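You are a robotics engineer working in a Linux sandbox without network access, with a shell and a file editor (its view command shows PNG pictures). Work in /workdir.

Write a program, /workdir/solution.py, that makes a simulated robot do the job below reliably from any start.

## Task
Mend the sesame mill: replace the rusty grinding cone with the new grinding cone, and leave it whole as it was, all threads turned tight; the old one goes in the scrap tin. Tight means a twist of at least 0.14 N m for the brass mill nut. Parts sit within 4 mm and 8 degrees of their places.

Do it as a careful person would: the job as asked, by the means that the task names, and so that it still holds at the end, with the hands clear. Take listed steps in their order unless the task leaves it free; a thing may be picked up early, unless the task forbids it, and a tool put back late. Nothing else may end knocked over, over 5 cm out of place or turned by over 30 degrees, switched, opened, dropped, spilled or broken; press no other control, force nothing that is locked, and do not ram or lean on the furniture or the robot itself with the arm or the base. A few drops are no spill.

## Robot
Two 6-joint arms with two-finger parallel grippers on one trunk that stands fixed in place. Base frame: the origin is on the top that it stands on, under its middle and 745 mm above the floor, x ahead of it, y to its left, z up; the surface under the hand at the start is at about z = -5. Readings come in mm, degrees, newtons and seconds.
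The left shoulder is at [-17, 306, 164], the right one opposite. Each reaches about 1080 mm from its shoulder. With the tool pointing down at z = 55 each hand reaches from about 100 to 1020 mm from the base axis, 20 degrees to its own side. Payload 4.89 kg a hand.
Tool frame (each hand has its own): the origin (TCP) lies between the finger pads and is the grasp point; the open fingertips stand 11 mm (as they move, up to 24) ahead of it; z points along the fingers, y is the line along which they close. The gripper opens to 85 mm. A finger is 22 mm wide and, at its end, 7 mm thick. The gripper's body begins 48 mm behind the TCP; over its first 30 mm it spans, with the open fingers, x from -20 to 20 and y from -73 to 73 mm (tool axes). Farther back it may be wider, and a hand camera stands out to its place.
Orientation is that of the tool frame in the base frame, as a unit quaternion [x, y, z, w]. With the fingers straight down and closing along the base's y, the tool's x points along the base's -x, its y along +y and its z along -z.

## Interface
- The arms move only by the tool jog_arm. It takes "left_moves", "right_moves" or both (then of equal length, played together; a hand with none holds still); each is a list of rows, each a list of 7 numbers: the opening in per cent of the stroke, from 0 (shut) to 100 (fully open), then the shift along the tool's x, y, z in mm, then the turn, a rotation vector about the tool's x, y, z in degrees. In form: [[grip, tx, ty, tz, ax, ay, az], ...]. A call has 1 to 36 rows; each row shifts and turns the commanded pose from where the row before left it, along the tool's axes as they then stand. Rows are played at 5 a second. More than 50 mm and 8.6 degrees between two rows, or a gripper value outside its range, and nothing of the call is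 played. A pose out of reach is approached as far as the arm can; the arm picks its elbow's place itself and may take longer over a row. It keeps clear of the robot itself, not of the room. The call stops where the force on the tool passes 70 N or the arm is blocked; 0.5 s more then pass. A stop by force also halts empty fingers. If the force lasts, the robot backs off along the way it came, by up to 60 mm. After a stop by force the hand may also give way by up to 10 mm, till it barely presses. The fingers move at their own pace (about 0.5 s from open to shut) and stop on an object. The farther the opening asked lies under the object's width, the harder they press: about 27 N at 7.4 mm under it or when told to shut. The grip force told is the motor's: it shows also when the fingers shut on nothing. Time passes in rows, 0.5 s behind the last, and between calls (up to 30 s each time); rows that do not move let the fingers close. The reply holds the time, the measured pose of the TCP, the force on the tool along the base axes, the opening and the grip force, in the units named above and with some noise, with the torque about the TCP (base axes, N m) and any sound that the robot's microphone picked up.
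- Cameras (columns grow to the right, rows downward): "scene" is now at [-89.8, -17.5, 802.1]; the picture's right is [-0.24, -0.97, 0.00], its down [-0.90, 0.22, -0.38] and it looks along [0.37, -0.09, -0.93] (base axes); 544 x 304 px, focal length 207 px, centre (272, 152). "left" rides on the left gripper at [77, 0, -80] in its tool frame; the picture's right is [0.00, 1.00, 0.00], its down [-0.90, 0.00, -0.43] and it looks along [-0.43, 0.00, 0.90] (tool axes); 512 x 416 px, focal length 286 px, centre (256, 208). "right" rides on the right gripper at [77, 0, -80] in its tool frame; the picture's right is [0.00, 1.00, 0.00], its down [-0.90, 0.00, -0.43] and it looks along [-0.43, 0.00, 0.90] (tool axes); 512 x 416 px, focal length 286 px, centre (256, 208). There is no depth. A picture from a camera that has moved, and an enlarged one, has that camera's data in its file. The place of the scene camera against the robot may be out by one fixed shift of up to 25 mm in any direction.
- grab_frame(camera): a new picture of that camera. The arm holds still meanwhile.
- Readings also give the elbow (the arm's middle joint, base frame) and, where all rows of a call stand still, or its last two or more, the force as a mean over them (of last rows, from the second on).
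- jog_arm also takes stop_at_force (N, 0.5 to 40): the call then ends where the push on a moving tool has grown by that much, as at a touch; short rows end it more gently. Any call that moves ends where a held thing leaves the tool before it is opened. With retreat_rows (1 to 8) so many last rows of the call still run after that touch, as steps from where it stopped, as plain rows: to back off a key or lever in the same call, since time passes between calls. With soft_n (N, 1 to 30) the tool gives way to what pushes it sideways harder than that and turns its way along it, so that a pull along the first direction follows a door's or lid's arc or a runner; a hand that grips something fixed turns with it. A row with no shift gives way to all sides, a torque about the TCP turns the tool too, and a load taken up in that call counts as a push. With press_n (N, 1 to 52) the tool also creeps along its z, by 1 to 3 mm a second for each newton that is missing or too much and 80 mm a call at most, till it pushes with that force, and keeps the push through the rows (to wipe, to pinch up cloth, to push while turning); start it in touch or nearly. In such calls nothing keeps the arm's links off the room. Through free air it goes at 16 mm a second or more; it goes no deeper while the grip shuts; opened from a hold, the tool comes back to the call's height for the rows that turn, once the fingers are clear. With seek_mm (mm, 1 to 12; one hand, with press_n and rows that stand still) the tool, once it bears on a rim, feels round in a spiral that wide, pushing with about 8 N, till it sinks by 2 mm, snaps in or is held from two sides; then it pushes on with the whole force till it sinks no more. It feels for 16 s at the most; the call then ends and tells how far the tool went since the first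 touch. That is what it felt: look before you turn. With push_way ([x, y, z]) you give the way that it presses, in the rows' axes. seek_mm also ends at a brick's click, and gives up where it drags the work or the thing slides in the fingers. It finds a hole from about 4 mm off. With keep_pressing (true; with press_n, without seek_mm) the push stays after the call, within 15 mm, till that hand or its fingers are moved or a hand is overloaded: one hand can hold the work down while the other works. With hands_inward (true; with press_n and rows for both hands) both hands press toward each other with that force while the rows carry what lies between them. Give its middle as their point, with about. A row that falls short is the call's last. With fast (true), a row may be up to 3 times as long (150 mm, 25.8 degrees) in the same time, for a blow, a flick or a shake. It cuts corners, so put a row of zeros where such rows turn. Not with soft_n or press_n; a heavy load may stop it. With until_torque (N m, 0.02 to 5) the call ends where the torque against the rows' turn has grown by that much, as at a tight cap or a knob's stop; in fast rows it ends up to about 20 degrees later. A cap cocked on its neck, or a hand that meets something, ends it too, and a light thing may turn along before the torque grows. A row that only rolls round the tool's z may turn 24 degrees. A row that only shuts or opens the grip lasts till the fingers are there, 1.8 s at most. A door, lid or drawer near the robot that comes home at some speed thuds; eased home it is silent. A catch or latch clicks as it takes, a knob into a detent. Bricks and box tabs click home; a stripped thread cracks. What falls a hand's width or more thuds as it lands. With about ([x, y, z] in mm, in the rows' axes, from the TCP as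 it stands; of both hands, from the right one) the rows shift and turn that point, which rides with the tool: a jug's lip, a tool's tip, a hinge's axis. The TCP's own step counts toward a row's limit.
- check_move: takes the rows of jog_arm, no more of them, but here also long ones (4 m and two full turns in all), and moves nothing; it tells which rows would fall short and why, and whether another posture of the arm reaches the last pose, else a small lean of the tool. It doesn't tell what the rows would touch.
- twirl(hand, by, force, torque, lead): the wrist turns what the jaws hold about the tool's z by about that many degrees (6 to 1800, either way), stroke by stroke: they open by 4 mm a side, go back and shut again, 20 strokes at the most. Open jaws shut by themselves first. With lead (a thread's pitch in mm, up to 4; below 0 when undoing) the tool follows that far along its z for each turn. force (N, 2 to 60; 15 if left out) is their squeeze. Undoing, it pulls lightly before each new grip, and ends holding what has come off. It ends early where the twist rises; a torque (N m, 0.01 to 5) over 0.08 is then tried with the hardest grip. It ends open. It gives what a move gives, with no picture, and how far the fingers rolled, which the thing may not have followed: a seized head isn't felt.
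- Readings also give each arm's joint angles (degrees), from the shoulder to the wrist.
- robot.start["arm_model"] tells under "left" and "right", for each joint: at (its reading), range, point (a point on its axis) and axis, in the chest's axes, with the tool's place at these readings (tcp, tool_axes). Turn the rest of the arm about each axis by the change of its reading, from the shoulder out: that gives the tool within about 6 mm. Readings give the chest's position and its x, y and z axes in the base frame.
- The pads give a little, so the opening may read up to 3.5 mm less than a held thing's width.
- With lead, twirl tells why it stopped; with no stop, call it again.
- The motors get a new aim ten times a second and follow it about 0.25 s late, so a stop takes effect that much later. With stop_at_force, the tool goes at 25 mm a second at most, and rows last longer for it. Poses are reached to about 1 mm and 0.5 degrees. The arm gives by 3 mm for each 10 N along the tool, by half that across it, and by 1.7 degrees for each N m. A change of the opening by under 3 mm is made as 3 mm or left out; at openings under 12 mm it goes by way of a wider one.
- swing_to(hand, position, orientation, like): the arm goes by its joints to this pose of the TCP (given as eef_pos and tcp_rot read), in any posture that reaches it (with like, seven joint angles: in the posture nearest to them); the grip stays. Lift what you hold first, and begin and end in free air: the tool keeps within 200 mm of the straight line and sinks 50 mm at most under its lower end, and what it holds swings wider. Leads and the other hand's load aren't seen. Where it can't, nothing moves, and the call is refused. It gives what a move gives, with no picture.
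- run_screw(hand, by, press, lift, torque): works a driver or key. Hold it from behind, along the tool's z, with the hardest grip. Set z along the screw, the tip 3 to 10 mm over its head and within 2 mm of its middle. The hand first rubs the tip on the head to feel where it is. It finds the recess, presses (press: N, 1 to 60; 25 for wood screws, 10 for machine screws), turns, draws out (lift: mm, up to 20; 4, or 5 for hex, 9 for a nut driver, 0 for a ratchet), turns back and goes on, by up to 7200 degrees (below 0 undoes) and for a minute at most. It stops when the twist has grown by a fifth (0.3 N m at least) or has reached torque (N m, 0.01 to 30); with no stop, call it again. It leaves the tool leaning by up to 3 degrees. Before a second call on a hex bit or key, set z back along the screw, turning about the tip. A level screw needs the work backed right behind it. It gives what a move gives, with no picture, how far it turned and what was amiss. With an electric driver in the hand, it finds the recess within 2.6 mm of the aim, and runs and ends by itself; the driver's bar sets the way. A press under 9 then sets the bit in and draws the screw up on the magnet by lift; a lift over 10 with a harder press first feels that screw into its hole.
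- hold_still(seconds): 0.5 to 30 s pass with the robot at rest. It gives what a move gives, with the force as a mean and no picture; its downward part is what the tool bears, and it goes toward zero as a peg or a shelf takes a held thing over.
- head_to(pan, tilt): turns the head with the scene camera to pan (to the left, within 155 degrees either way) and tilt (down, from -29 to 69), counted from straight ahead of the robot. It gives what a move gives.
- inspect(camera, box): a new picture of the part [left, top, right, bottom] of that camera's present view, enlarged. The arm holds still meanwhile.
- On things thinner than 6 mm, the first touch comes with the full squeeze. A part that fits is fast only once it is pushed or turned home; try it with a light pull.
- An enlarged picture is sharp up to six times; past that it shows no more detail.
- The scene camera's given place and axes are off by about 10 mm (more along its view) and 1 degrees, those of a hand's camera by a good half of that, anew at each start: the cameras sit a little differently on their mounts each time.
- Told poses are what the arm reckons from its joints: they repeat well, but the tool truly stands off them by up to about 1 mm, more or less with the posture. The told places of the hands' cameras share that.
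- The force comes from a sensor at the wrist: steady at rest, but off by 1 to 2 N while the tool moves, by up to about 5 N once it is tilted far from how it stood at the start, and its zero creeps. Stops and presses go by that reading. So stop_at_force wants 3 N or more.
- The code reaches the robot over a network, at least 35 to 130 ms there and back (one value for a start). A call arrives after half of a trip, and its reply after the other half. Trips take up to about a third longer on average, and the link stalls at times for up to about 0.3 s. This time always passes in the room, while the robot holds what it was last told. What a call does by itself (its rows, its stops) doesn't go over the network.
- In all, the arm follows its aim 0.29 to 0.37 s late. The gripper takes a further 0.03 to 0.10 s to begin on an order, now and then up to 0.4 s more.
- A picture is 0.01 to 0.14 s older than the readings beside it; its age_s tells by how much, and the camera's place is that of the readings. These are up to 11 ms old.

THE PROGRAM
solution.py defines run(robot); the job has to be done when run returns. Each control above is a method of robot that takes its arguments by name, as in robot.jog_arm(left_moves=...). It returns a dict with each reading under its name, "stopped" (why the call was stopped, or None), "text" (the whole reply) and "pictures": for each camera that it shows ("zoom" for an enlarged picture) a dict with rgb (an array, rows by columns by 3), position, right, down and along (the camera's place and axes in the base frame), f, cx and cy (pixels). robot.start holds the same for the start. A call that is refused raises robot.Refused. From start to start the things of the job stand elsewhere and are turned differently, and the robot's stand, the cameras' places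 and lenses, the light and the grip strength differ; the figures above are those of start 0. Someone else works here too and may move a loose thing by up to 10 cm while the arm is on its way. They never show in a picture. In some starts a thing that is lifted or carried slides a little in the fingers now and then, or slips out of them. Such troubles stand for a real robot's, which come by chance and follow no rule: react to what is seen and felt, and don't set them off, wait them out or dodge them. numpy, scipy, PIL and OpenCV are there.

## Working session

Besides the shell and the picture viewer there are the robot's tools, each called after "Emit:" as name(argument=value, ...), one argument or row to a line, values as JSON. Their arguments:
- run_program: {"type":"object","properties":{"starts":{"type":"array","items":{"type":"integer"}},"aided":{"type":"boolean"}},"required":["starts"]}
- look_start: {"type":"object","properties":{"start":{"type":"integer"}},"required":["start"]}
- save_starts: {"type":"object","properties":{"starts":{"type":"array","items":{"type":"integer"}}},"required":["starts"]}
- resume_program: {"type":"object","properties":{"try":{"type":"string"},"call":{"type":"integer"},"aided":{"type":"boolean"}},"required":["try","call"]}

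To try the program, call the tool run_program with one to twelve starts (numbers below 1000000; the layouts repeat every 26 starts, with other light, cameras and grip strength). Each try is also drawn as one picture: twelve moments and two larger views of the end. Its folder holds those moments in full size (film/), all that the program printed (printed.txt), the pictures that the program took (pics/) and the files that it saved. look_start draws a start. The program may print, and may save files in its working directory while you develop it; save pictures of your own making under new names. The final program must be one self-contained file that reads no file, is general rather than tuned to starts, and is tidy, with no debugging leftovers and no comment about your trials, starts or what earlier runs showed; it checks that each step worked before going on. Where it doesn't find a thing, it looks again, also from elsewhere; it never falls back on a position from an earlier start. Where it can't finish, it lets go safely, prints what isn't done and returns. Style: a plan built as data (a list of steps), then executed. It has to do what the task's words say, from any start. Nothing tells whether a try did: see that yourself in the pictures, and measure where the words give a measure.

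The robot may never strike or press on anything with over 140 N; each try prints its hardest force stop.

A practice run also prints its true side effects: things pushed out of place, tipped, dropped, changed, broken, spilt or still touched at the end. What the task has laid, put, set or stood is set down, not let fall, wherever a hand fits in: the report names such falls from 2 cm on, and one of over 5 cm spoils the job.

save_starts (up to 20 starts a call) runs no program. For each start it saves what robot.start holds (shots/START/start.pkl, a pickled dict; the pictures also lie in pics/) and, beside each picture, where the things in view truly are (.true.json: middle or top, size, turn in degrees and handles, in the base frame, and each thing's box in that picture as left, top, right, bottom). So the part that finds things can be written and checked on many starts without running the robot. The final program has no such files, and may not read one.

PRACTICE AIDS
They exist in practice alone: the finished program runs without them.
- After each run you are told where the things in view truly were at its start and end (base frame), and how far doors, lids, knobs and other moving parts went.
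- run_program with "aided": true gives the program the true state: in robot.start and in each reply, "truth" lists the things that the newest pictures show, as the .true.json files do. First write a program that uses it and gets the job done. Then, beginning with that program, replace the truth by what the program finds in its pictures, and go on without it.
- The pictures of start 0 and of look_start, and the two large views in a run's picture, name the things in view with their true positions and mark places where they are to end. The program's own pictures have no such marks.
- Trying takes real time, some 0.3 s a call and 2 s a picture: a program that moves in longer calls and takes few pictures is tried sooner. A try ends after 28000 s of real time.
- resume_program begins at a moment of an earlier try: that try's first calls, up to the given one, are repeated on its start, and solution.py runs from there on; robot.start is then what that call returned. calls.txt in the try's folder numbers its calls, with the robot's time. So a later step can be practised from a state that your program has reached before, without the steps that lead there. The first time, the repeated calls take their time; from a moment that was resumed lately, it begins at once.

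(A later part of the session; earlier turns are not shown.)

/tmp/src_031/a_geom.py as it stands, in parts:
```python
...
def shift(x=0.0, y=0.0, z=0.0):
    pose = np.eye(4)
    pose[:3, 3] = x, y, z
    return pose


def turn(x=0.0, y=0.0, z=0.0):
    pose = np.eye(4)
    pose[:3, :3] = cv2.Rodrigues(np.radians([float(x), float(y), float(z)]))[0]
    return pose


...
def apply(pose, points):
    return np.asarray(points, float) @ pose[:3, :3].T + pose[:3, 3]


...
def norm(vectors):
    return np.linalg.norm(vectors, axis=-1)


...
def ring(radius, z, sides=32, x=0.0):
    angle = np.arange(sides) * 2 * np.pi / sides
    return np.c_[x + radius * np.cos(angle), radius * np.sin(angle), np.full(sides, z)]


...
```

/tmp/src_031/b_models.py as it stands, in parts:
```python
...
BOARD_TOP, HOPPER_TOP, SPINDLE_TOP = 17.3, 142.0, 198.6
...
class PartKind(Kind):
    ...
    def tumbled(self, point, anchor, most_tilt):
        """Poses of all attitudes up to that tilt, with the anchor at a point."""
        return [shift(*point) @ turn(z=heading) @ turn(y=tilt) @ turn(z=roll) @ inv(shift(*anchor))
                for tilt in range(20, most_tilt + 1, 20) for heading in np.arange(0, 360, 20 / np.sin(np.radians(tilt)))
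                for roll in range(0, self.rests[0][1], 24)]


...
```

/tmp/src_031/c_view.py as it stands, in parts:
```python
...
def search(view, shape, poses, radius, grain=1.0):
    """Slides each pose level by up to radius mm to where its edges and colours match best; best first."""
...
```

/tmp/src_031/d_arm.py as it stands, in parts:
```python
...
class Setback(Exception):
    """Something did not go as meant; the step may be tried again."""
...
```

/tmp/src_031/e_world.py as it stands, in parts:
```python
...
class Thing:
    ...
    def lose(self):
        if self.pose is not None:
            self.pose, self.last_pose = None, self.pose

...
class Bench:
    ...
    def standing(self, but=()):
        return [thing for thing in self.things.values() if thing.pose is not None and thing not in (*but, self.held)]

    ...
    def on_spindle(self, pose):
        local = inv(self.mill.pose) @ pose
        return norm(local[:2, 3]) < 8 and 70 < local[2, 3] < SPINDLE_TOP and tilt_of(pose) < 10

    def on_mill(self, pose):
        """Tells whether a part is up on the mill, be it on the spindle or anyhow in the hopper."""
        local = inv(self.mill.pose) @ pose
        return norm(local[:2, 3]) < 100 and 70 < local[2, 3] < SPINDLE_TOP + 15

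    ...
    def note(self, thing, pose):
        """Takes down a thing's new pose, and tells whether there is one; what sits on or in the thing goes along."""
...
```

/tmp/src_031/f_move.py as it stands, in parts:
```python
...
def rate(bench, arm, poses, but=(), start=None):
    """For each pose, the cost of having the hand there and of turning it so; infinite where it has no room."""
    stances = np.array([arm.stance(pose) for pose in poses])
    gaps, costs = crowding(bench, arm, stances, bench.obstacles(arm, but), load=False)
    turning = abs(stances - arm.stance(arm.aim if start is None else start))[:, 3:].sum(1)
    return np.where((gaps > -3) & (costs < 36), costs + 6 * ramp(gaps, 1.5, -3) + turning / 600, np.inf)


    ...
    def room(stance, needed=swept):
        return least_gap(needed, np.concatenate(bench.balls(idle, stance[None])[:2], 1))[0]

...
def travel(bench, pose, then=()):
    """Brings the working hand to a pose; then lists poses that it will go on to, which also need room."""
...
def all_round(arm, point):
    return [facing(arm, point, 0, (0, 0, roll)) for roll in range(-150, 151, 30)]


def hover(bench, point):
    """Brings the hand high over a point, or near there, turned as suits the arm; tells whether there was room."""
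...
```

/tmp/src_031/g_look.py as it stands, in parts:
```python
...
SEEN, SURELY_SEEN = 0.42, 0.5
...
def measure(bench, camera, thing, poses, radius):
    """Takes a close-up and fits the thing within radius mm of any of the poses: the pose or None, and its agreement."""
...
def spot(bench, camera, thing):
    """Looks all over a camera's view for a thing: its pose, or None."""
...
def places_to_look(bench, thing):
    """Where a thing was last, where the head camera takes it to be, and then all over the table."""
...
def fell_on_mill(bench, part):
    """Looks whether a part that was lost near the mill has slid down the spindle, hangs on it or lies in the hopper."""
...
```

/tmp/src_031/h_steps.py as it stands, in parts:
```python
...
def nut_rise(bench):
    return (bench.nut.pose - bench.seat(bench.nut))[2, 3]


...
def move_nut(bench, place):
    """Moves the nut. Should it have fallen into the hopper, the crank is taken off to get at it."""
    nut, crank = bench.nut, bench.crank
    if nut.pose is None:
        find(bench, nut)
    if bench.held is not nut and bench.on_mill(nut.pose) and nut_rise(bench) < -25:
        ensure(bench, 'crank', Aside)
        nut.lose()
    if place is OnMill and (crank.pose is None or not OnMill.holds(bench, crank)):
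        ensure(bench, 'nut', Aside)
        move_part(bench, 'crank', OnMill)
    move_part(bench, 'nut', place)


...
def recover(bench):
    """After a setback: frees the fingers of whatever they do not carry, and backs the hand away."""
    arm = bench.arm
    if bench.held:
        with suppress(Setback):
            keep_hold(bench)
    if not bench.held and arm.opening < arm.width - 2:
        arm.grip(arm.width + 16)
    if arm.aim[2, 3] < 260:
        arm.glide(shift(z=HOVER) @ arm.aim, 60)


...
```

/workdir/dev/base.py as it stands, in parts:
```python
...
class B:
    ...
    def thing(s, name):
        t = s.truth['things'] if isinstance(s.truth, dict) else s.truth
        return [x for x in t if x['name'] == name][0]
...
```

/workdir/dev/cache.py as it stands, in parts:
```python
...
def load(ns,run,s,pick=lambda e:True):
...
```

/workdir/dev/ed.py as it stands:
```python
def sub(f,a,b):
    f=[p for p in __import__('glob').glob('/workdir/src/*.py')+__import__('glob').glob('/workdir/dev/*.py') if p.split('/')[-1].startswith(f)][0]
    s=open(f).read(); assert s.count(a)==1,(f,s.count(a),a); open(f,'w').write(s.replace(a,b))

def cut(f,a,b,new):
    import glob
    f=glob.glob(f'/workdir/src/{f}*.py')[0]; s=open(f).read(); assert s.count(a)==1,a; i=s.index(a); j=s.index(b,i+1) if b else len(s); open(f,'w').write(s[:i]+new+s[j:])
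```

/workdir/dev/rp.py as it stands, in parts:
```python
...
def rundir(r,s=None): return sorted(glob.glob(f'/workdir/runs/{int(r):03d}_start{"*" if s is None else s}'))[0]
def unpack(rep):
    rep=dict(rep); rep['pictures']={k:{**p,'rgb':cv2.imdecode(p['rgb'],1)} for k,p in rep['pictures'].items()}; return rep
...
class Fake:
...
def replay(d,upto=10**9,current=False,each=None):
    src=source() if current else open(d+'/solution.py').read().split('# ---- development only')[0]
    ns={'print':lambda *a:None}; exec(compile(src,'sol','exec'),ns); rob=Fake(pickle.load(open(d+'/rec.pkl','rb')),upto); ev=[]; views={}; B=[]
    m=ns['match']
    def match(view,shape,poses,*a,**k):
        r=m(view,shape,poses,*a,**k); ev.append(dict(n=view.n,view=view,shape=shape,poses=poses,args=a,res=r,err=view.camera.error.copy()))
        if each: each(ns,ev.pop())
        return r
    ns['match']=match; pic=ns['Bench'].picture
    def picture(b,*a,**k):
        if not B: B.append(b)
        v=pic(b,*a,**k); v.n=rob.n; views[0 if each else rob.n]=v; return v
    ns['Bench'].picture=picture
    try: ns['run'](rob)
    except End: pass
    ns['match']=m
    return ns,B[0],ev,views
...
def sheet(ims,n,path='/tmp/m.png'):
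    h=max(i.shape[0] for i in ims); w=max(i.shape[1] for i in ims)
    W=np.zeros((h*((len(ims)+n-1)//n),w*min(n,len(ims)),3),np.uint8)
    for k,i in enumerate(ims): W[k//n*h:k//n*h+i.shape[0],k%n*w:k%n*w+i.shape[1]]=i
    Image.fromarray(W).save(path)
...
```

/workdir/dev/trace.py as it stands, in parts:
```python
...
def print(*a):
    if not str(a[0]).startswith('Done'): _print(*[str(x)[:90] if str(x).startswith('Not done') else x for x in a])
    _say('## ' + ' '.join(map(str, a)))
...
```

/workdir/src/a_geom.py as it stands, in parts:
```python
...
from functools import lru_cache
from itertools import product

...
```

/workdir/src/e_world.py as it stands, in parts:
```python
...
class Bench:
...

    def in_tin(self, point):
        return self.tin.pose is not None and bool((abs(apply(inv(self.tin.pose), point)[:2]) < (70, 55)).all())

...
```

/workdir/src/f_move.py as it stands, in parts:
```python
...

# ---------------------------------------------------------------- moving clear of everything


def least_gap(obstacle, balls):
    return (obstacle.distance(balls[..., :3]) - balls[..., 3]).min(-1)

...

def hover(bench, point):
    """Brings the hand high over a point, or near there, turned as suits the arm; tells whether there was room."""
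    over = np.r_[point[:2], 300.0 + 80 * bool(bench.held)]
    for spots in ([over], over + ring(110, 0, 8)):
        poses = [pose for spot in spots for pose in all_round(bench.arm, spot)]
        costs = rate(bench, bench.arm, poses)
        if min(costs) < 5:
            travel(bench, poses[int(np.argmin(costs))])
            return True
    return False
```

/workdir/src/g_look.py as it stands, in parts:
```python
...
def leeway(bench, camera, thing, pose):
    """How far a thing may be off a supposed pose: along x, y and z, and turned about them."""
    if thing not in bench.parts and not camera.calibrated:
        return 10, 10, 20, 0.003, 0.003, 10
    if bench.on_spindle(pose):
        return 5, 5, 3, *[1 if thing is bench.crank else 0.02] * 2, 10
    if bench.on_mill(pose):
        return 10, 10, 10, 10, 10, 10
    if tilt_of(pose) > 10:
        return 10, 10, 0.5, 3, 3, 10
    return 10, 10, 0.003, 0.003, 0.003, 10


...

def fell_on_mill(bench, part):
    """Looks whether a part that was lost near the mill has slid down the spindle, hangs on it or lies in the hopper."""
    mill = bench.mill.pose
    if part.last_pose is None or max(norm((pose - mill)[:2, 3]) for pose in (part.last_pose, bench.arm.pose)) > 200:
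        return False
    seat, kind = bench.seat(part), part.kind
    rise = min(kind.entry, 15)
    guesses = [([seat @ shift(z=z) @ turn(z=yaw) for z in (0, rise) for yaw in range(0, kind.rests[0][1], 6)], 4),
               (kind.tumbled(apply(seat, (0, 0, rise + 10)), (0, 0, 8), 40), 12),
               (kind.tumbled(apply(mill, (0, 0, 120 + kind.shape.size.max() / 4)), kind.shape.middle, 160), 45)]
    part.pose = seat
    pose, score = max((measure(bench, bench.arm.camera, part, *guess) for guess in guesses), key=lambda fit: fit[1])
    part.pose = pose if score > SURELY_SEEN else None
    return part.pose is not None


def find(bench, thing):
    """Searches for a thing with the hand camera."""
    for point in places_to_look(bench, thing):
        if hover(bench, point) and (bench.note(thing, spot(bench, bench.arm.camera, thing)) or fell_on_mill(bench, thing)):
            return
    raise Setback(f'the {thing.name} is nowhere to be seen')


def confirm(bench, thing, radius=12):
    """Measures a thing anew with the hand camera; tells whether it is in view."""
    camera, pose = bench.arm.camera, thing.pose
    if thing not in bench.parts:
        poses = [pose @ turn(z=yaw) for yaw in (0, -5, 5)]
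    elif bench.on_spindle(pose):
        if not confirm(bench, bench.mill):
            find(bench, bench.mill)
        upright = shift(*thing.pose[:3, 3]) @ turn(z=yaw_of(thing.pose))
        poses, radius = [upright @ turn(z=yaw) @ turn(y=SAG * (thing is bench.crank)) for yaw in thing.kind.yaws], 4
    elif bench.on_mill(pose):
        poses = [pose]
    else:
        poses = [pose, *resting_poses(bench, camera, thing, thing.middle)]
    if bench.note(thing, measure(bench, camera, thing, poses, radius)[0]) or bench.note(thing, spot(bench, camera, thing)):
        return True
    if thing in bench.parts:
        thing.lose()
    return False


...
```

Emit:
run_program(
  starts=[209,210,211,212,213,214,215,216,217,218,69,147],
  aided=true,
)

```text
start 209: the program ran to its end; ended at 579 s after 326 calls; force stops 0; side effects: none; picture: runs/031_start209/film.png
truly, at the start (base frame, mm): sesame mill middle [243.0, 110.0, 97.0], turned -32.0 degrees; new grinding cone middle [273.0, -101.0, 47.0], turned 35.0 degrees; mill crank middle [280.0, 87.0, 185.0], turned -32.0 degrees; brass mill nut middle [243.0, 110.0, 189.0], turned -32.0 degrees; rusty grinding cone middle [244.0, 110.0, 130.0], turned -32.0 degrees; scrap tin top [25.0, -173.0, 1.0], turned -93.0 degrees; sesame mill leaflet middle [486.0, 325.0, 130.0], turned -93.0 degrees
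truly, at the end (base frame, mm): sesame mill middle [243.0, 110.0, 97.0], turned -32.0 degrees; new grinding cone middle [244.0, 110.0, 130.0], turned 59.0 degrees; mill crank middle [281.0, 87.0, 185.0], turned -31.0 degrees; brass mill nut middle [243.0, 110.0, 189.0], turned -5.0 degrees; rusty grinding cone middle [19.0, -185.0, 51.0], turned -2.0 degrees; scrap tin top [25.0, -173.0, 1.0], turned -93.0 degrees; scrap tin middle [25.0, -173.0, 12.0], turned -93.0 degrees
The nut is tight: 0.22 N m.
calls 326 cpu 93

start 210: the program ran to its end; ended at 597 s after 325 calls; force stops 0; side effects: none; picture: runs/031_start210/film.png
truly, at the start (base frame, mm): sesame mill middle [159.0, 80.0, 92.0], turned -110.0 degrees; new grinding cone middle [292.0, -113.0, 43.0], turned 59.0 degrees; mill crank middle [144.0, 39.0, 180.0], turned -110.0 degrees; brass mill nut middle [159.0, 80.0, 185.0], turned -110.0 degrees; rusty grinding cone middle [159.0, 80.0, 126.0], turned -110.0 degrees; scrap tin top [73.0, -162.0, -3.0], turned -119.0 degrees; sesame mill leaflet middle [480.0, 145.0, 125.0], turned -94.0 degrees
truly, at the end (base frame, mm): sesame mill middle [159.0, 80.0, 92.0], turned -110.0 degrees; new grinding cone middle [160.0, 80.0, 126.0], turned 70.0 degrees; mill crank middle [144.0, 39.0, 181.0], turned -110.0 degrees; brass mill nut middle [159.0, 80.0, 185.0], turned -131.0 degrees; rusty grinding cone middle [82.0, -154.0, 47.0], turned -119.0 degrees; scrap tin top [73.0, -162.0, -3.0], turned -119.0 degrees; scrap tin middle [73.0, -162.0, 8.0], turned -119.0 degrees
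The nut is tight: 0.24 N m.
calls 325 cpu 88

start 211: the program ran to its end; ended at 622 s after 345 calls; force stops 0; side effects: none; picture: runs/031_start211/film.png
truly, at the start (base frame, mm): sesame mill middle [180.0, -116.0, 93.0], turned 131.0 degrees; new grinding cone middle [158.0, 108.0, 44.0], turned -138.0 degrees; mill crank middle [152.0, -83.0, 182.0], turned 131.0 degrees; brass mill nut middle [180.0, -116.0, 186.0], turned 131.0 degrees; rusty grinding cone middle [180.0, -116.0, 127.0], turned 131.0 degrees; scrap tin top [234.0, 286.0, -2.0], turned 78.0 degrees
truly, at the end (base frame, mm): sesame mill middle [180.0, -116.0, 93.0], turned 131.0 degrees; new grinding cone middle [180.0, -116.0, 127.0], turned -140.0 degrees; mill crank middle [151.0, -83.0, 182.0], turned 130.0 degrees; brass mill nut middle [180.0, -116.0, 186.0], turned 154.0 degrees; rusty grinding cone middle [236.0, 274.0, 48.0], turned 138.0 degrees; scrap tin top [234.0, 286.0, -2.0], turned 78.0 degrees; scrap tin middle [234.0, 286.0, 9.0], turned 78.0 degrees
Setback: the fingers did not close on the crank as they should.
The nut is tight: 0.22 N m.
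calls 345 cpu 99

start 212: the program ran to its end; ended at 577 s after 330 calls; force stops 0; side effects: none; picture: runs/031_start212/film.png
truly, at the start (base frame, mm): sesame mill middle [278.0, 78.0, 91.0], turned -74.0 degrees; new grinding cone middle [272.0, -105.0, 42.0], turned -3.0 degrees; mill crank middle [290.0, 36.0, 180.0], turned -74.0 degrees; brass mill nut middle [278.0, 78.0, 184.0], turned -74.0 degrees; rusty grinding cone middle [278.0, 78.0, 125.0], turned -74.0 degrees; scrap tin top [61.0, -162.0, -4.0], turned -103.0 degrees; sesame mill leaflet middle [485.0, 443.0, 125.0], turned -78.0 degrees
truly, at the end (base frame, mm): sesame mill middle [278.0, 78.0, 91.0], turned -74.0 degrees; new grinding cone middle [278.0, 78.0, 125.0], turned 19.0 degrees; mill crank middle [292.0, 37.0, 180.0], turned -71.0 degrees; brass mill nut middle [278.0, 78.0, 184.0], turned -46.0 degrees; rusty grinding cone middle [63.0, -174.0, 46.0], turned -102.0 degrees; scrap tin top [61.0, -162.0, -4.0], turned -103.0 degrees; scrap tin middle [61.0, -162.0, 7.0], turned -103.0 degrees
The nut is tight: 0.23 N m.
calls 330 cpu 86

start 213: the program ran to its end; ended at 585 s after 335 calls; force stops 0; side effects: none; picture: runs/031_start213/film.png
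truly, at the start (base frame, mm): sesame mill middle [206.0, 41.0, 99.0], turned -72.0 degrees; new grinding cone middle [351.0, -100.0, 50.0], turned -176.0 degrees; mill crank middle [220.0, 0.0, 187.0], turned -72.0 degrees; brass mill nut middle [206.0, 41.0, 192.0], turned -72.0 degrees; rusty grinding cone middle [206.0, 41.0, 133.0], turned -72.0 degrees; scrap tin top [132.0, -185.0, 4.0], turned -102.0 degrees; sesame mill leaflet middle [450.0, 271.0, 132.0], turned -94.0 degrees
truly, at the end (base frame, mm): sesame mill middle [206.0, 41.0, 99.0], turned -72.0 degrees; new grinding cone middle [207.0, 41.0, 133.0], turned -162.0 degrees; mill crank middle [221.0, 0.0, 187.0], turned -72.0 degrees; brass mill nut middle [206.0, 41.0, 192.0], turned -58.0 degrees; rusty grinding cone middle [134.0, -199.0, 54.0], turned -102.0 degrees; scrap tin top [132.0, -185.0, 4.0], turned -102.0 degrees; scrap tin middle [132.0, -185.0, 15.0], turned -102.0 degrees
The nut is tight: 0.23 N m.
calls 335 cpu 84

start 214: the program ran to its end; ended at 580 s after 314 calls; force stops 0; side effects: none; picture: runs/031_start214/film.png
truly, at the start (base frame, mm): sesame mill middle [187.0, 80.0, 95.0], turned -163.0 degrees; new grinding cone middle [309.0, -111.0, 46.0], turned 102.0 degrees; mill crank middle [145.0, 67.0, 183.0], turned -163.0 degrees; brass mill nut middle [187.0, 80.0, 188.0], turned -163.0 degrees; rusty grinding cone middle [187.0, 80.0, 129.0], turned -163.0 degrees; scrap tin top [120.0, -186.0, 0.0], turned -53.0 degrees; sesame mill leaflet middle [454.0, 200.0, 128.0], turned -104.0 degrees
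truly, at the end (base frame, mm): sesame mill middle [187.0, 80.0, 95.0], turned -163.0 degrees; new grinding cone middle [186.0, 80.0, 129.0], turned 108.0 degrees; mill crank middle [145.0, 67.0, 183.0], turned -162.0 degrees; brass mill nut middle [187.0, 80.0, 188.0], turned -154.0 degrees; rusty grinding cone middle [116.0, -174.0, 50.0], turned 157.0 degrees; scrap tin top [120.0, -186.0, 0.0], turned -53.0 degrees; scrap tin middle [120.0, -186.0, 11.0], turned -53.0 degrees
The nut is tight: 0.22 N m.
calls 314 cpu 79

start 215: the program ran to its end; ended at 574 s after 318 calls; force stops 0; side effects: none; picture: runs/031_start215/film.png
truly, at the start (base frame, mm): sesame mill middle [206.0, 224.0, 95.0], turned -145.0 degrees; new grinding cone middle [191.0, -120.0, 45.0], turned 10.0 degrees; mill crank middle [171.0, 198.0, 183.0], turned -145.0 degrees; brass mill nut middle [206.0, 224.0, 187.0], turned -145.0 degrees; rusty grinding cone middle [206.0, 224.0, 128.0], turned -145.0 degrees; scrap tin top [48.0, -158.0, -1.0], turned -64.0 degrees; sesame mill leaflet middle [444.0, 242.0, 128.0], turned -95.0 degrees
truly, at the end (base frame, mm): sesame mill middle [206.0, 224.0, 95.0], turned -145.0 degrees; new grinding cone middle [206.0, 224.0, 128.0], turned 35.0 degrees; mill crank middle [170.0, 199.0, 183.0], turned -145.0 degrees; brass mill nut middle [206.0, 224.0, 187.0], turned -147.0 degrees; rusty grinding cone middle [57.0, -164.0, 49.0], turned -154.0 degrees; scrap tin top [48.0, -158.0, -1.0], turned -64.0 degrees; scrap tin middle [48.0, -158.0, 10.0], turned -64.0 degrees
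The nut is tight: 0.23 N m.
calls 318 cpu 83

start 216: the program ran to its end; ended at 608 s after 326 calls; force stops 0; side effects: none; picture: runs/031_start216/film.png
truly, at the start (base frame, mm): sesame mill middle [211.0, 135.0, 92.0], turned -117.0 degrees; new grinding cone middle [307.0, -50.0, 43.0], turned 75.0 degrees; mill crank middle [191.0, 96.0, 181.0], turned -117.0 degrees; brass mill nut middle [211.0, 135.0, 185.0], turned -117.0 degrees; rusty grinding cone middle [211.0, 135.0, 126.0], turned -117.0 degrees; scrap tin top [209.0, -226.0, -3.0], turned -80.0 degrees; sesame mill leaflet middle [547.0, 276.0, 126.0], turned -90.0 degrees
truly, at the end (base frame, mm): sesame mill middle [211.0, 135.0, 92.0], turned -117.0 degrees; new grinding cone middle [211.0, 135.0, 126.0], turned 63.0 degrees; mill crank middle [191.0, 96.0, 181.0], turned -117.0 degrees; brass mill nut middle [211.0, 135.0, 185.0], turned -127.0 degrees; rusty grinding cone middle [215.0, -237.0, 47.0], turned -140.0 degrees; scrap tin top [209.0, -226.0, -3.0], turned -80.0 degrees; scrap tin middle [209.0, -226.0, 8.0], turned -80.0 degrees
The nut is tight: 0.22 N m.
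calls 326 cpu 89

start 217: the program ran to its end; ended at 594 s after 329 calls; force stops 0; side effects: none; picture: runs/031_start217/film.png
truly, at the start (base frame, mm): sesame mill middle [234.0, 130.0, 99.0], turned -107.0 degrees; new grinding cone middle [256.0, -69.0, 49.0], turned 142.0 degrees; mill crank middle [221.0, 89.0, 187.0], turned -107.0 degrees; brass mill nut middle [234.0, 130.0, 191.0], turned -107.0 degrees; rusty grinding cone middle [234.0, 130.0, 133.0], turned -107.0 degrees; scrap tin top [122.0, -147.0, 3.0], turned -113.0 degrees; sesame mill leaflet middle [479.0, 391.0, 132.0], turned -82.0 degrees
truly, at the end (base frame, mm): sesame mill middle [234.0, 131.0, 99.0], turned -107.0 degrees; new grinding cone middle [235.0, 130.0, 133.0], turned 164.0 degrees; mill crank middle [222.0, 89.0, 187.0], turned -106.0 degrees; brass mill nut middle [234.0, 131.0, 191.0], turned -98.0 degrees; rusty grinding cone middle [123.0, -160.0, 53.0], turned -143.0 degrees; scrap tin top [122.0, -147.0, 3.0], turned -113.0 degrees; scrap tin middle [122.0, -147.0, 14.0], turned -113.0 degrees
The nut is tight: 0.22 N m.
calls 329 cpu 90

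start 218: the program ran to its end; ended at 657 s after 362 calls; force stops 0; side effects: none; picture: runs/031_start218/film.png
truly, at the start (base frame, mm): sesame mill middle [160.0, 127.0, 95.0], turned -115.0 degrees; new grinding cone middle [312.0, -80.0, 45.0], turned 105.0 degrees; mill crank middle [142.0, 87.0, 183.0], turned -115.0 degrees; brass mill nut middle [160.0, 127.0, 187.0], turned -115.0 degrees; rusty grinding cone middle [160.0, 127.0, 128.0], turned -115.0 degrees; scrap tin top [82.0, -166.0, -1.0], turned -66.0 degrees; sesame mill leaflet middle [424.0, 219.0, 128.0], turned -83.0 degrees
truly, at the end (base frame, mm): sesame mill middle [159.0, 127.0, 95.0], turned -114.0 degrees; new grinding cone middle [159.0, 127.0, 128.0], turned 155.0 degrees; mill crank middle [141.0, 88.0, 183.0], turned -115.0 degrees; brass mill nut middle [159.0, 127.0, 187.0], turned -123.0 degrees; rusty grinding cone middle [83.0, -180.0, 49.0], turned -126.0 degrees; scrap tin top [82.0, -166.0, -1.0], turned -66.0 degrees; scrap tin middle [82.0, -166.0, 10.0], turned -66.0 degrees
The nut is tight: 0.26 N m.
calls 362 cpu 82

start 69: the program ran to its end; ended at 790 s after 427 calls; force stops 0; side effects: none; picture: runs/031_start69/film.png
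truly, at the start (base frame, mm): sesame mill middle [197.0, 113.0, 95.0], turned -30.0 degrees; new grinding cone middle [98.0, -64.0, 15.0], turned 130.0 degrees; mill crank middle [234.0, 90.0, 184.0], turned -32.0 degrees; brass mill nut middle [197.0, 113.0, 188.0], turned -28.0 degrees; rusty grinding cone middle [197.0, 114.0, 129.0], turned -32.0 degrees; scrap tin top [150.0, -190.0, 0.0], turned -107.0 degrees; sesame mill leaflet middle [456.0, 259.0, 128.0], turned -95.0 degrees
truly, at the end (base frame, mm): sesame mill middle [196.0, 114.0, 95.0], turned -30.0 degrees; new grinding cone middle [197.0, 114.0, 129.0], turned 60.0 degrees; mill crank middle [235.0, 92.0, 183.0], turned -30.0 degrees; brass mill nut middle [196.0, 114.0, 188.0], turned -13.0 degrees; rusty grinding cone middle [159.0, -180.0, 50.0], turned -77.0 degrees; scrap tin top [150.0, -190.0, 0.0], turned -107.0 degrees; scrap tin middle [150.0, -190.0, 11.0], turned -107.0 degrees
Setback: stopped in row 5 (right hand): the held thing left the tool; the commanded pose is now the measured one.
The nut is tight: 0.24 N m.
calls 427 cpu 164

start 147: the program ran to its end; ended at 675 s after 354 calls; force stops 0; side effects: none; picture: runs/031_start147/film.png
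truly, at the start (base frame, mm): sesame mill middle [248.0, 49.0, 93.0], turned -51.0 degrees; new grinding cone middle [103.0, -73.0, 12.0], turned -107.0 degrees; mill crank middle [271.0, 12.0, 181.0], turned -58.0 degrees; brass mill nut middle [248.0, 49.0, 185.0], turned -51.0 degrees; rusty grinding cone middle [248.0, 48.0, 126.0], turned -58.0 degrees; scrap tin top [150.0, -190.0, -3.0], turned -107.0 degrees; sesame mill leaflet middle [473.0, 253.0, 126.0], turned -87.0 degrees
truly, at the end (base frame, mm): sesame mill middle [248.0, 49.0, 93.0], turned -51.0 degrees; new grinding cone middle [248.0, 49.0, 127.0], turned 39.0 degrees; mill crank middle [276.0, 15.0, 181.0], turned -51.0 degrees; brass mill nut middle [248.0, 49.0, 185.0], turned -21.0 degrees; rusty grinding cone middle [158.0, -182.0, 47.0], turned -77.0 degrees; scrap tin top [150.0, -191.0, -3.0], turned -107.0 degrees; scrap tin middle [150.0, -191.0, 8.0], turned -107.0 degrees
The nut is tight: 0.23 N m.
calls 354 cpu 105
```

```bash
cd /workdir; grep -c "leant" runs/031_*/log.txt; grep -h "leant\|heard" runs/031_*/log.txt | cut -c1-250 | head; n=$(grep -n "did not close" runs/031_start211/log.txt | head -1 | cut -d: -f1); sed -n "$((n-32)),$((n+25))p" runs/031_start211/log.txt | grep -v "^  match"| cut -c1-220
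```

```text
runs/031_start147/log.txt:0
runs/031_start209/log.txt:0
runs/031_start210/log.txt:0
runs/031_start211/log.txt:0
runs/031_start212/log.txt:0
runs/031_start213/log.txt:0
runs/031_start214/log.txt:0
runs/031_start215/log.txt:0
runs/031_start216/log.txt:0
runs/031_start217/log.txt:0
runs/031_start218/log.txt:0
runs/031_start69/log.txt:0
     #238 t442.9 jog_ r13 g0  [396.4, -15.5, 151.5] F[-0.9, -0.2, 0.5] M[0.04, -0.13, -0.02] w0.0 f24.2 r-114.4 STOP stopped in row 5 (right hand): the held thing left the tool; the commanded pose is now the measured one ['heard: thud', 'stopped in r
     #191 t346.8 jog_ l4 g47  [179.4, -115.2, 239.8] F[0.2, -1.2, -0.8] M[0.17, 0.01, -0.02] w39.5 f0.1 r36.4  
> confirm(new cone)
> confirm(mill)
     #192 inspect {'camera': 'left', 'box': [90, 19, 431, 297]} 
  measure(left, mill, [(179.74 -115.44 -6.08 y130.9 t0.0), (179.74 -115.44 -6.08 y125.9 t0.0), (179.74 -115.44 -6.08 y135.9 t0.0)], 12) = [(179.68 -115.47 -6.08 y131.0 t0.0), 0.72]
  confirm(mill) = True
     #193 inspect {'camera': 'left', 'box': [187, 141, 321, 250]} 
  measure(left, new cone, [(179.13 -115.89 76.69 y-0.9 t0.0) ..15], 4) = [(179.02 -114.87 77.85 y40.2 t0.0), 0.50]
  confirm(new cone) = True
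## Done: fit the new cone.
> take(crank, on the mill)
> reach_for(crank, on the mill)
  choose_grasp(crank, on the mill) = [(0.01 -0.00 26.53 y-0.0 t180.0) ..4]
> travel((-135.08 139.52 100.05 y119.8 t179.9), [(-135.10 139.63 20.05 y119.8 t179.9)])
     #194 t356.2 jog_ l36 g54  [-134.1, 139.8, 365.1] F[-0.3, -1.2, 0.7] M[0.17, -0.07, 0.0] w46.3 f0.0 r41.5  
     #195 t358.5 jog_ l8 g54  [-134.9, 139.5, 100.0] F[-0.4, -0.6, 0.5] M[0.08, -0.09, 0.01] w46.8 f0.0 r41.7  
> confirm(crank)
     #196 inspect {'camera': 'left', 'box': [91, 0, 418, 266]} 
  measure(left, crank, [(-135.10 139.66 -6.48 y119.8 t0.1) ..193], 12) = [(-135.15 139.59 -6.08 y120.0 t0.0), 0.72]
  confirm(crank) = True
  choose_grasp(crank, on the mill) = [(-0.00 -0.00 26.53 y-0.0 t180.0) ..4]
> travel((-135.15 139.59 100.45 y120.0 t180.0), [(-135.15 139.59 20.45 y120.0 t180.0)])
     #197 t362.2 jog_ l2 g54  [-136.0, 139.1, 100.0] F[0.0, -0.6, 0.8] M[0.07, -0.03, 0.01] w46.8 f0.0 r41.9  
     #198 t366.1 jog_ l4 g54 {'stop_at_force': 10.0} [-135.7, 139.7, 20.6] F[0.0, -0.8, 0.0] M[0.1, -0.01, 0.0] w46.8 f0.1 r41.8  
          TRUE mill crank ([-145.0, 258.0, 16.0], 111.0, 0)
  reach_for(crank, on the mill) = 32
     #199 t367.4 jog_ l2 g0  [-135.8, 139.7, 20.5] F[0.0, -1.0, 0.3] M[0.14, -0.01, 0.0] w0.0 f27.7 r41.8  
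## Setback: the fingers did not close on the crank as they should.
> recover()
     #200 t369.5 jog_ l7 g0  [-135.6, 140.2, 100.4] F[0.1, -0.5, -0.7] M[0.08, -0.01, -0.02] w0.0 f27.8 r41.8  
> take(crank, on the mill)
> reach_for(crank, on the mill)
  choose_grasp(crank, on the mill) = [(-0.00 -0.00 26.53 y-0.0 t180.0) ..4]
> travel((-135.15 139.59 100.45 y120.0 t180.0), [(-135.15 139.59 20.45 y120.0 t180.0)])
     #201 t370.8 jog_ l2 g54  [-134.8, 139.4, 100.5] F[-0.3, -0.4, -0.6] M[0.05, -0.05, -0.01] w46.3 f0.1 r41.3  
> confirm(crank)
     #202 inspect {'camera': 'left', 'box': [92, 0, 419, 265]} 
  measure(left, crank, [(-135.15 139.59 -6.08 y120.0 t0.0) ..193], 12) = [None, 0.09]
     #203 grab_frame {'camera': 'left'} 
     #204 inspect {'camera': 'left', 'box': [157, 0, 512, 288]} 
  measure(left, crank, [(-187.24 266.13 -6.08 y0.0 t0.0) ..192], 35) = [(-129.52 219.11 -6.08 y111.7 t0.0), 0.63]
  spot(left, crank) = (-129.52 219.11 -6.08 y111.7 t0.0)
  confirm(crank) = True
  choose_grasp(crank, on the mill) = [(0.00 0.00 26.53 y-0.0 t180.0) ..4]
> travel((-129.52 219.11 100.45 y111.7 t180.0), [(-129.52 219.11 20.45 y111.7 t180.0)])
     #205 t379.0 jog_ l4 g54  [-129.4, 218.7, 100.0] F[0.5, -1.4, 0.2] M[0.19, 0.05, 0.0] w46.3 f0.1 r36.1  
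> confirm(crank)
```

```bash
cd /workdir; cat dev/inject2.py; for s in 1 9 11 4 13; do echo == $s; grep "##" runs/030_start$s/log.txt | cut -c1-120 | tail -n +4 | uniq -c; done
```

```text
# ---- development only: drops over the mill on purpose
_rng = None; _seen = set(); _SEED = 1; _which = []
_init = Bench.__init__
def _bench(s, robot):
    global _rng
    _init(s, robot); _rng = np.random.default_rng(int(np.asarray(robot.start['pictures']['scene']['rgb'])[::9, ::9].sum()) + _SEED)
    _which[:] = ['nut']
Bench.__init__ = _bench
def _drop(b):
    part, arm = b.held, b.arm
    if part.name in _which and part.name not in _seen and norm((arm.pose - b.mill.pose)[:2, 3]) < 20:
        _seen.add(part.name); a = _rng.uniform(0, 360); r = _rng.uniform(28, 40); h = _rng.uniform(0, 40)
        arm.glide(shift(*apply(turn(z=a), (r, 0, -h))) @ arm.aim); arm.grip(arm.width + 12); arm.grip(0)
        _print('DROP', part.name, round(r), round(45 - h)); _say('## DROP %s' % part.name)
        raise Setback('left the tool')
_put, _lower = put, lower
def put(b, *a): _drop(b); return _put(b, *a)
def lower(b, *a): _drop(b); return _lower(b, *a)
PLAN[4:] = []; ATTEMPTS = 5
== 1
      1 ## DROP nut
      1 ## Setback: left the tool.
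      4 ## Setback: the nut could not be measured.
      1 ## Not done: unscrew the nut and lay it aside.
      1 ## calls 535 cpu 425
== 9
      1 ## DROP nut
      1 ## Setback: left the tool.
      2 ## Setback: the right hand fell short of its goal.
      2 ## Setback: the nut could not be measured.
      1 ## Not done: unscrew the nut and lay it aside.
      1 ## calls 567 cpu 404
== 11
      1 ## DROP nut
      1 ## Setback: left the tool.
      4 ## Setback: the nut could not be measured.
      1 ## Not done: unscrew the nut and lay it aside.
      1 ## calls 514 cpu 393
== 4
      1 ## DROP nut
      1 ## Setback: left the tool.
      1 ## Setback: the left arm has no clear way.
      1 ## Setback: the left arm cannot get out of the way.
      1 ## Setback: the left arm has no clear way.
      1 ## Setback: the left arm cannot get out of the way.
      1 ## Not done: unscrew the nut and lay it aside.
      1 ## calls 378 cpu 247
== 13
      1 ## DROP nut
      1 ## Setback: left the tool.
      4 ## Setback: the hand has no room to take the nut.
      1 ## Not done: unscrew the nut and lay it aside.
      1 ## calls 163 cpu 81
```

```bash
cd /workdir; sed -n '/DROP/,$p' runs/030_start1/log.txt | grep -E "measure\(\w+, nut|TRUE brass|^> find|choose_grasp\(nut|##|confirm\(nut\) =" | sed -E 's/measure\((\w+), nut, .*\.\.([0-9]+)\], ([0-9]+)\)/m \1 n\2 r\3/' | cut -c1-160 | head -50
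```

```text
## DROP nut
## Setback: left the tool.
> find(nut)
  m left n50 r35 = [None, 0.01]
  m left n50 r35 = [None, 0.03]
  measure(left, nut, [(242.72 109.90 180.61 y-32.0 t0.0), (242.72 109.90 187.91 y-32.0 t0.0)], 4) = [None, 0.12]
  m left n19 r12 = [None, 0.14]
  m left n106 r45 = [(233.67 103.77 127.95 y36.7 t105.2), 0.55]
          TRUE brass mill nut ([223.0, 95.0, 124.0], -22.0, 76)
> find(nut)
  m left n50 r35 = [None, 0.16]
  m left n50 r35 = [None, 0.16]
  m left n50 r35 = [None, 0.00]
  measure(left, nut, [(243.00 109.87 180.61 y-32.0 t0.0), (243.00 109.87 187.91 y-32.0 t0.0)], 4) = [None, 0.11]
  m left n19 r12 = [None, 0.13]
  m left n106 r45 = [(235.04 86.63 130.87 y-50.6 t109.0), 0.46]
  m scene n50 r35 = [None, 0.31]
  m scene n50 r35 = [None, 0.32]
  m scene n50 r35 = [None, 0.21]
  m scene n50 r35 = [None, 0.21]
  m left n50 r35 = [None, 0.16]
  m left n50 r35 = [None, 0.15]
  m left n50 r35 = [None, 0.26]
  m left n50 r35 = [None, 0.12]
  measure(left, nut, [(243.00 109.87 180.61 y-32.0 t0.0), (243.00 109.87 187.91 y-32.0 t0.0)], 4) = [None, 0.21]
  m left n19 r12 = [None, 0.21]
  m left n106 r45 = [None, 0.41]
  m left n50 r35 = [None, 0.13]
  m left n50 r35 = [None, 0.14]
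  m left n50 r35 = [None, 0.12]
  m left n50 r35 = [None, 0.20]
  measure(left, nut, [(243.00 109.87 180.61 y-32.0 t0.0), (243.00 109.87 187.91 y-32.0 t0.0)], 4) = [None, 0.06]
  m left n19 r12 = [None, 0.10]
  m left n106 r45 = [(229.46 102.32 137.26 y26.9 t105.8), 0.62]
  choose_grasp(nut, on the table) = [(-18.00 0.00 2.50 y0.0 t90.0) ..4]
  measure(left, nut, [(229.46 102.32 137.26 y26.9 t105.8)], 12) = [None, 0.29]
  m left n50 r35 = [(203.42 96.97 28.52 y-54.7 t88.0), 0.49]
  m left n50 r35 = [None, 0.20]
  m left n50 r35 = [None, 0.29]
  m left n50 r35 = [None, 0.11]
  confirm(nut) = False
> find(nut)
  m left n50 r35 = [None, 0.22]
  m left n50 r35 = [None, 0.18]
  m left n50 r35 = [None, 0.24]
  m left n50 r35 = [None, 0.25]
  measure(left, nut, [(243.00 109.87 180.61 y-32.0 t0.0), (243.00 109.87 187.91 y-32.0 t0.0)], 4) = [None, 0.18]
  m left n19 r12 = [None, 0.31]
  m left n106 r45 = [(215.00 89.93 120.44 y15.1 t78.0), 0.59]
  choose_grasp(nut, on the table) = [(-9.75 -0.06 28.97 y-0.0 t150.0) ..4]
```

```bash
cd /workdir; cat > /tmp/c2.py <<'E'
import sys; sys.path.insert(0,'dev')
from rp import *
ims=[]
for r,s in ((30,1),(30,9),(30,11)):
    d=rundir(r,s)
    L=open(d+'/log.txt').read().split('\n')
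    rec=pickle.load(open(d+'/rec.pkl','rb'))
    n=0; picks=[]
    for l in L:
        m=re.match(r'\s+#(\d+) inspect',l)
        if m: n=int(m.group(1))
        if re.search(r'measure\(\w+, nut, \[\([^)]*\)\], 12\)',l) or re.search(r'nut, .*\.\.106\], 45\) = \[\(',l): picks.append((n,l.split('=')[-1]))
        if 'TRUE brass' in l: print(s,l.strip())
    for n,t in picks[1:5]:
        im=cv2.resize(list(unpack(rec[n][2])['pictures'].values())[0]['rgb'],None,fx=.75,fy=.75,interpolation=cv2.INTER_AREA); cv2.putText(im,f'{s}#{n}{t}',(5,15),0,.4,(255,0,0),1); ims.append(im)
sheet(ims,4)
E
python /tmp/c2.py
```

```text
1 TRUE brass mill nut ([243.0, 110.0, 189.0], -32.0, 0)
1 TRUE brass mill nut ([243.0, 110.0, 190.0], -84.0, 0)
1 TRUE brass mill nut ([243.0, 110.0, 190.0], -80.0, 0)
1 TRUE brass mill nut ([243.0, 110.0, 191.0], -130.0, 0)
1 TRUE brass mill nut ([243.0, 110.0, 191.0], -125.0, 0)
1 TRUE brass mill nut ([243.0, 110.0, 192.0], -175.0, 0)
1 TRUE brass mill nut ([243.0, 110.0, 192.0], -170.0, 0)
1 TRUE brass mill nut ([243.0, 110.0, 193.0], 140.0, 0)
1 TRUE brass mill nut ([243.0, 110.0, 193.0], 145.0, 0)
1 TRUE brass mill nut ([243.0, 110.0, 195.0], 95.0, 0)
1 TRUE brass mill nut ([243.0, 110.0, 195.0], 99.0, 0)
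1 TRUE brass mill nut ([243.0, 110.0, 196.0], 50.0, 0)
1 TRUE brass mill nut ([243.0, 110.0, 196.0], 56.0, 0)
1 TRUE brass mill nut ([243.0, 110.0, 197.0], 5.0, 0)
1 TRUE brass mill nut ([243.0, 110.0, 198.0], 5.0, 0)
1 TRUE brass mill nut ([243.0, 110.0, 200.0], 5.0, 0)
1 TRUE brass mill nut ([243.0, 110.0, 201.0], 5.0, 0)
1 TRUE brass mill nut ([243.0, 110.0, 250.0], 5.0, 0)
1 TRUE brass mill nut ([211.0, 89.0, 230.0], 5.0, 0)
1 TRUE brass mill nut ([223.0, 95.0, 125.0], -28.0, 79)
1 TRUE brass mill nut ([223.0, 95.0, 124.0], -22.0, 76)
9 TRUE brass mill nut ([234.0, 130.0, 185.0], -107.0, 0)
9 TRUE brass mill nut ([234.0, 130.0, 186.0], -173.0, 0)
9 TRUE brass mill nut ([234.0, 130.0, 186.0], -167.0, 0)
9 TRUE brass mill nut ([234.0, 130.0, 187.0], 143.0, 0)
9 TRUE brass mill nut ([234.0, 130.0, 187.0], 147.0, 0)
9 TRUE brass mill nut ([234.0, 130.0, 188.0], 97.0, 0)
9 TRUE brass mill nut ([234.0, 130.0, 188.0], 102.0, 0)
9 TRUE brass mill nut ([234.0, 130.0, 189.0], 52.0, 0)
9 TRUE brass mill nut ([234.0, 130.0, 189.0], 58.0, 0)
9 TRUE brass mill nut ([234.0, 130.0, 191.0], 7.0, 0)
9 TRUE brass mill nut ([234.0, 130.0, 191.0], 12.0, 0)
9 TRUE brass mill nut ([234.0, 130.0, 192.0], -38.0, 0)
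9 TRUE brass mill nut ([234.0, 130.0, 192.0], -33.0, 0)
9 TRUE brass mill nut ([234.0, 130.0, 193.0], -83.0, 0)
9 TRUE brass mill nut ([234.0, 130.0, 195.0], -83.0, 0)
9 TRUE brass mill nut ([234.0, 130.0, 197.0], -83.0, 0)
9 TRUE brass mill nut ([234.0, 130.0, 245.0], -83.0, 0)
9 TRUE brass mill nut ([243.0, 160.0, 225.0], -83.0, 0)
9 TRUE brass mill nut ([245.0, 154.0, 120.0], -94.0, 55)
9 TRUE brass mill nut ([244.0, 154.0, 119.0], -87.0, 63)
11 TRUE brass mill nut ([209.0, 183.0, 187.0], -55.0, 0)
11 TRUE brass mill nut ([209.0, 183.0, 188.0], -119.0, 0)
11 TRUE brass mill nut ([209.0, 183.0, 188.0], -118.0, 0)
11 TRUE brass mill nut ([209.0, 183.0, 188.0], -113.0, 0)
11 TRUE brass mill nut ([209.0, 183.0, 189.0], -164.0, 0)
11 TRUE brass mill nut ([209.0, 183.0, 189.0], -159.0, 0)
11 TRUE brass mill nut ([209.0, 183.0, 190.0], 151.0, 0)
11 TRUE brass mill nut ([209.0, 183.0, 190.0], 157.0, 0)
11 TRUE brass mill nut ([209.0, 183.0, 191.0], 106.0, 0)
11 TRUE brass mill nut ([209.0, 183.0, 191.0], 107.0, 0)
11 TRUE brass mill nut ([209.0, 183.0, 191.0], 111.0, 0)
11 TRUE brass mill nut ([209.0, 183.0, 192.0], 61.0, 0)
11 TRUE brass mill nut ([209.0, 183.0, 192.0], 62.0, 0)
11 TRUE brass mill nut ([209.0, 183.0, 192.0], 66.0, 0)
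11 TRUE brass mill nut ([209.0, 183.0, 193.0], 16.0, 0)
11 TRUE brass mill nut ([209.0, 183.0, 193.0], 17.0, 0)
11 TRUE brass mill nut ([209.0, 183.0, 193.0], 21.0, 0)
11 TRUE brass mill nut ([209.0, 183.0, 194.0], -29.0, 0)
11 TRUE brass mill nut ([209.0, 183.0, 196.0], -29.0, 0)
11 TRUE brass mill nut ([209.0, 183.0, 198.0], -29.0, 0)
11 TRUE brass mill nut ([209.0, 182.0, 247.0], -29.0, 0)
11 TRUE brass mill nut ([181.0, 199.0, 231.0], -29.0, 0)
11 TRUE brass mill nut ([189.0, 197.0, 122.0], -77.0, 73)
11 TRUE brass mill nut ([188.0, 196.0, 122.0], -76.0, 69)
```

View /tmp/m.png

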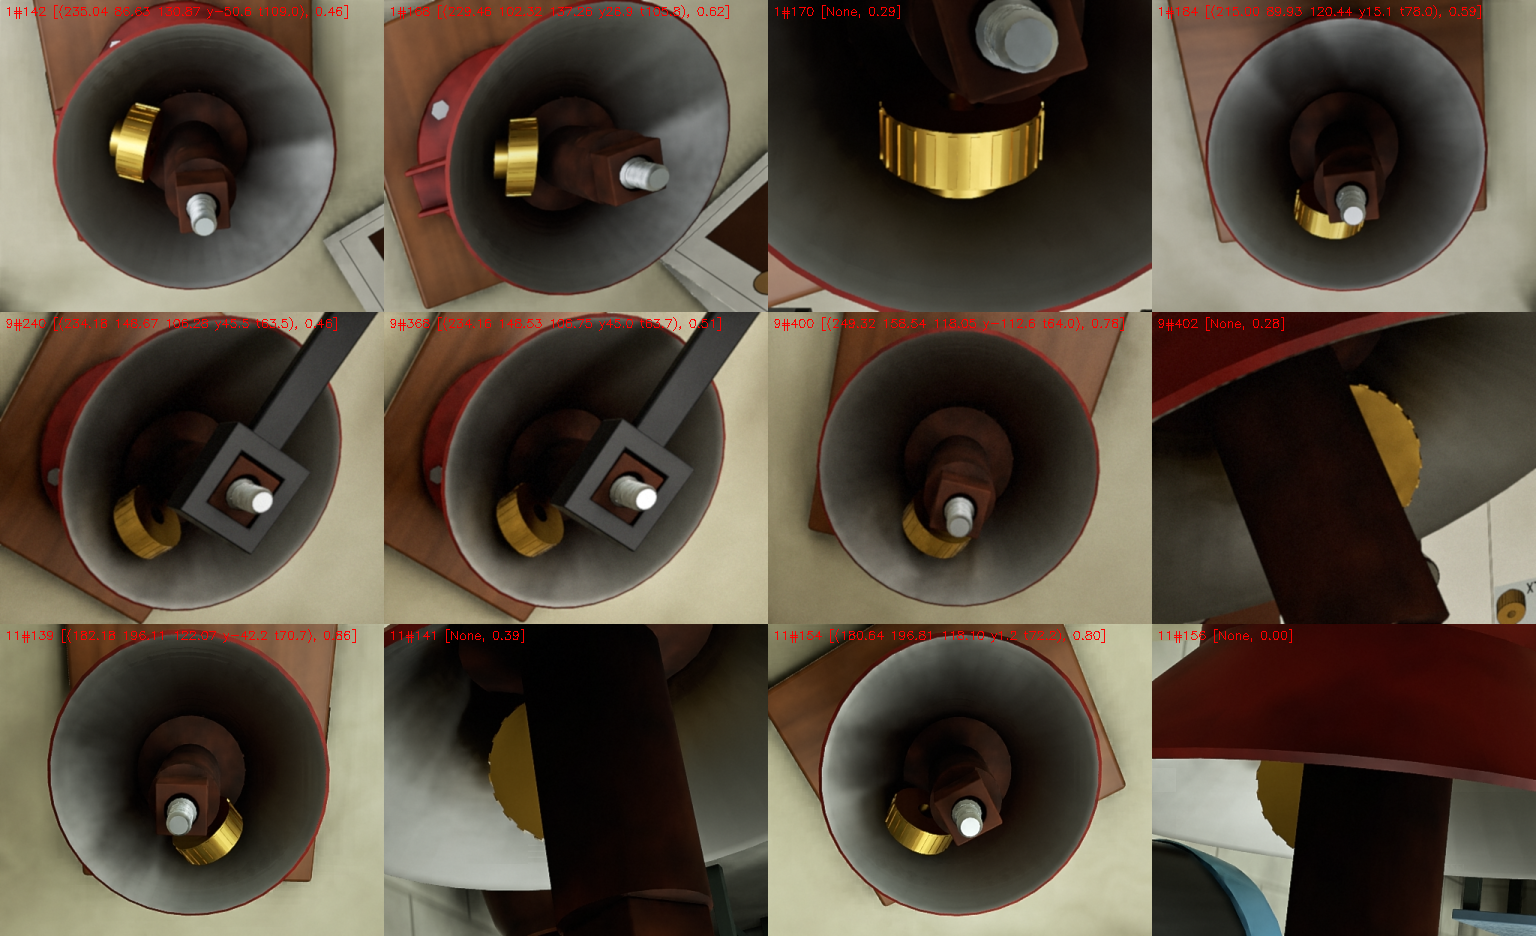

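```bash
cd /workdir; python - <<'E'
import sys; sys.path.insert(0,'dev')
from ed import *
cut('g_','def fell_on_mill','def confirm','''def fell_on_mill(bench, part):
    """Looks from all sides whether a part lost near the mill has slid down the spindle, hangs on it or lies in the hopper."""
    arm, mill = bench.arm, bench.mill.pose
    if part.last_pose is None or norm((part.last_pose - mill)[:2, 3]) > 200:
        return False
    seat, kind = bench.seat(part), part.kind
    rise = min(kind.entry, 15)
    guesses = [([seat @ shift(z=z) @ turn(z=yaw) for z in (0, rise) for yaw in range(0, kind.rests[0][1], 6)], 4),
               (kind.tumbled(apply(seat, (0, 0, rise + 10)), (0, 0, 8), 40), 12),
               (kind.tumbled(apply(mill, (0, 0, 120 + kind.shape.size.max() / 4)), kind.shape.middle, 160), 45)]
    stations, best = all_round(arm, apply(mill, (0, 0, OVERHEAD)))[::3], (None, SURELY_SEEN)
    part.pose = None
    for station in compress(stations, rate(bench, arm, stations) < 5):
        travel(bench, station)
        part.pose = seat
        best = max(best, *(measure(bench, arm.camera, part, *guess) for guess in guesses), key=lambda fit: fit[1])
        part.pose = best[0]
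    return part.pose is not None


def find(bench, thing):
    """Searches for a thing with the hand camera."""
    for count, point in enumerate(places_to_look(bench, thing)):
        if hover(bench, point) and bench.note(thing, spot(bench, bench.arm.camera, thing)):
            return
        if count == 0 and fell_on_mill(bench, thing):
            return
    raise Setback(f'the {thing.name} is nowhere to be seen')


''')
sub('a_','from itertools import product','from itertools import compress, product')
sub('g_','''    if bench.on_mill(pose):
        return 10, 10, 10, 10, 10, 10
''','''    if bench.on_mill(pose):
        return 10, 10, 0.02 if thing is bench.nut and bench.in_hopper(pose) else 10, 10, 10, 10
''')
sub('g_','''    elif bench.on_mill(pose):
        poses = [pose]
    else:''','''    elif bench.on_mill(pose):
        bench.note(thing, measure(bench, camera, thing, [pose], radius)[0])
        return True
    else:''')
sub('g_','''    """Measures a thing anew with the hand camera; tells whether it is in view."""''','''    """Measures a thing anew with the hand camera; tells whether it is there. What fell on the mill may be out of sight."""''')
sub('e_','''    def in_tin(self, point):''','''    def in_hopper(self, pose):
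        return self.on_mill(pose) and (pose - self.mill.pose)[2, 3] < HOPPER_TOP + 15

    def in_tin(self, point):''')
cut('f_','def hover(',None,'''def hover(bench, point):
    """Brings the hand high over a point, or near there, turned as suits the arm; tells whether there was room."""
    over = np.r_[point[:2], OVERHEAD + 80 * bool(bench.held)]
    for spots in ([over], over + ring(110, 0, 8)):
        poses = [pose for spot in spots for pose in all_round(bench.arm, spot)]
        costs = rate(bench, bench.arm, poses)
        if min(costs) < 5:
            with suppress(Cramped):
                travel(bench, poses[int(np.argmin(costs))])
                return True
    return False
''')
sub('f_','''moving clear of everything

''','''moving clear of everything

OVERHEAD = 300.0

''')
sub('h_','''bench.on_mill(nut.pose) and nut_rise(bench) < -25:''','''bench.in_hopper(nut.pose):''')
sub('h_','''    """After a setback: frees the fingers of whatever they do not carry, and backs the hand away."""
    arm = bench.arm
''','''    """After a setback: frees the fingers of what they do not carry, backs the hand away, and doubts what fell on the mill."""
    arm = bench.arm
    for part in bench.standing(but=[bench.mill]):
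        if bench.on_mill(part.pose) and not bench.on_spindle(part.pose):
            part.lose()
''')
E
grep -n "def recover" -A16 src/h_steps.py
```

```text
484:def recover(bench):
485-    """After a setback: frees the fingers of what they do not carry, backs the hand away, and doubts what fell on the mill."""
486-    arm = bench.arm
487-    for part in bench.standing(but=[bench.mill]):
488-        if bench.on_mill(part.pose) and not bench.on_spindle(part.pose):
489-            part.lose()
490-    if bench.held:
491-        with suppress(Setback):
492-            keep_hold(bench)
493-    if not bench.held and arm.opening < arm.width - 2:
494-        arm.grip(arm.width + 16)
495-    if arm.aim[2, 3] < 260:
496-        arm.glide(shift(z=HOVER) @ arm.aim, 60)
497-
498-
499-def withdraw(bench):
500-    arm = bench.arm
```

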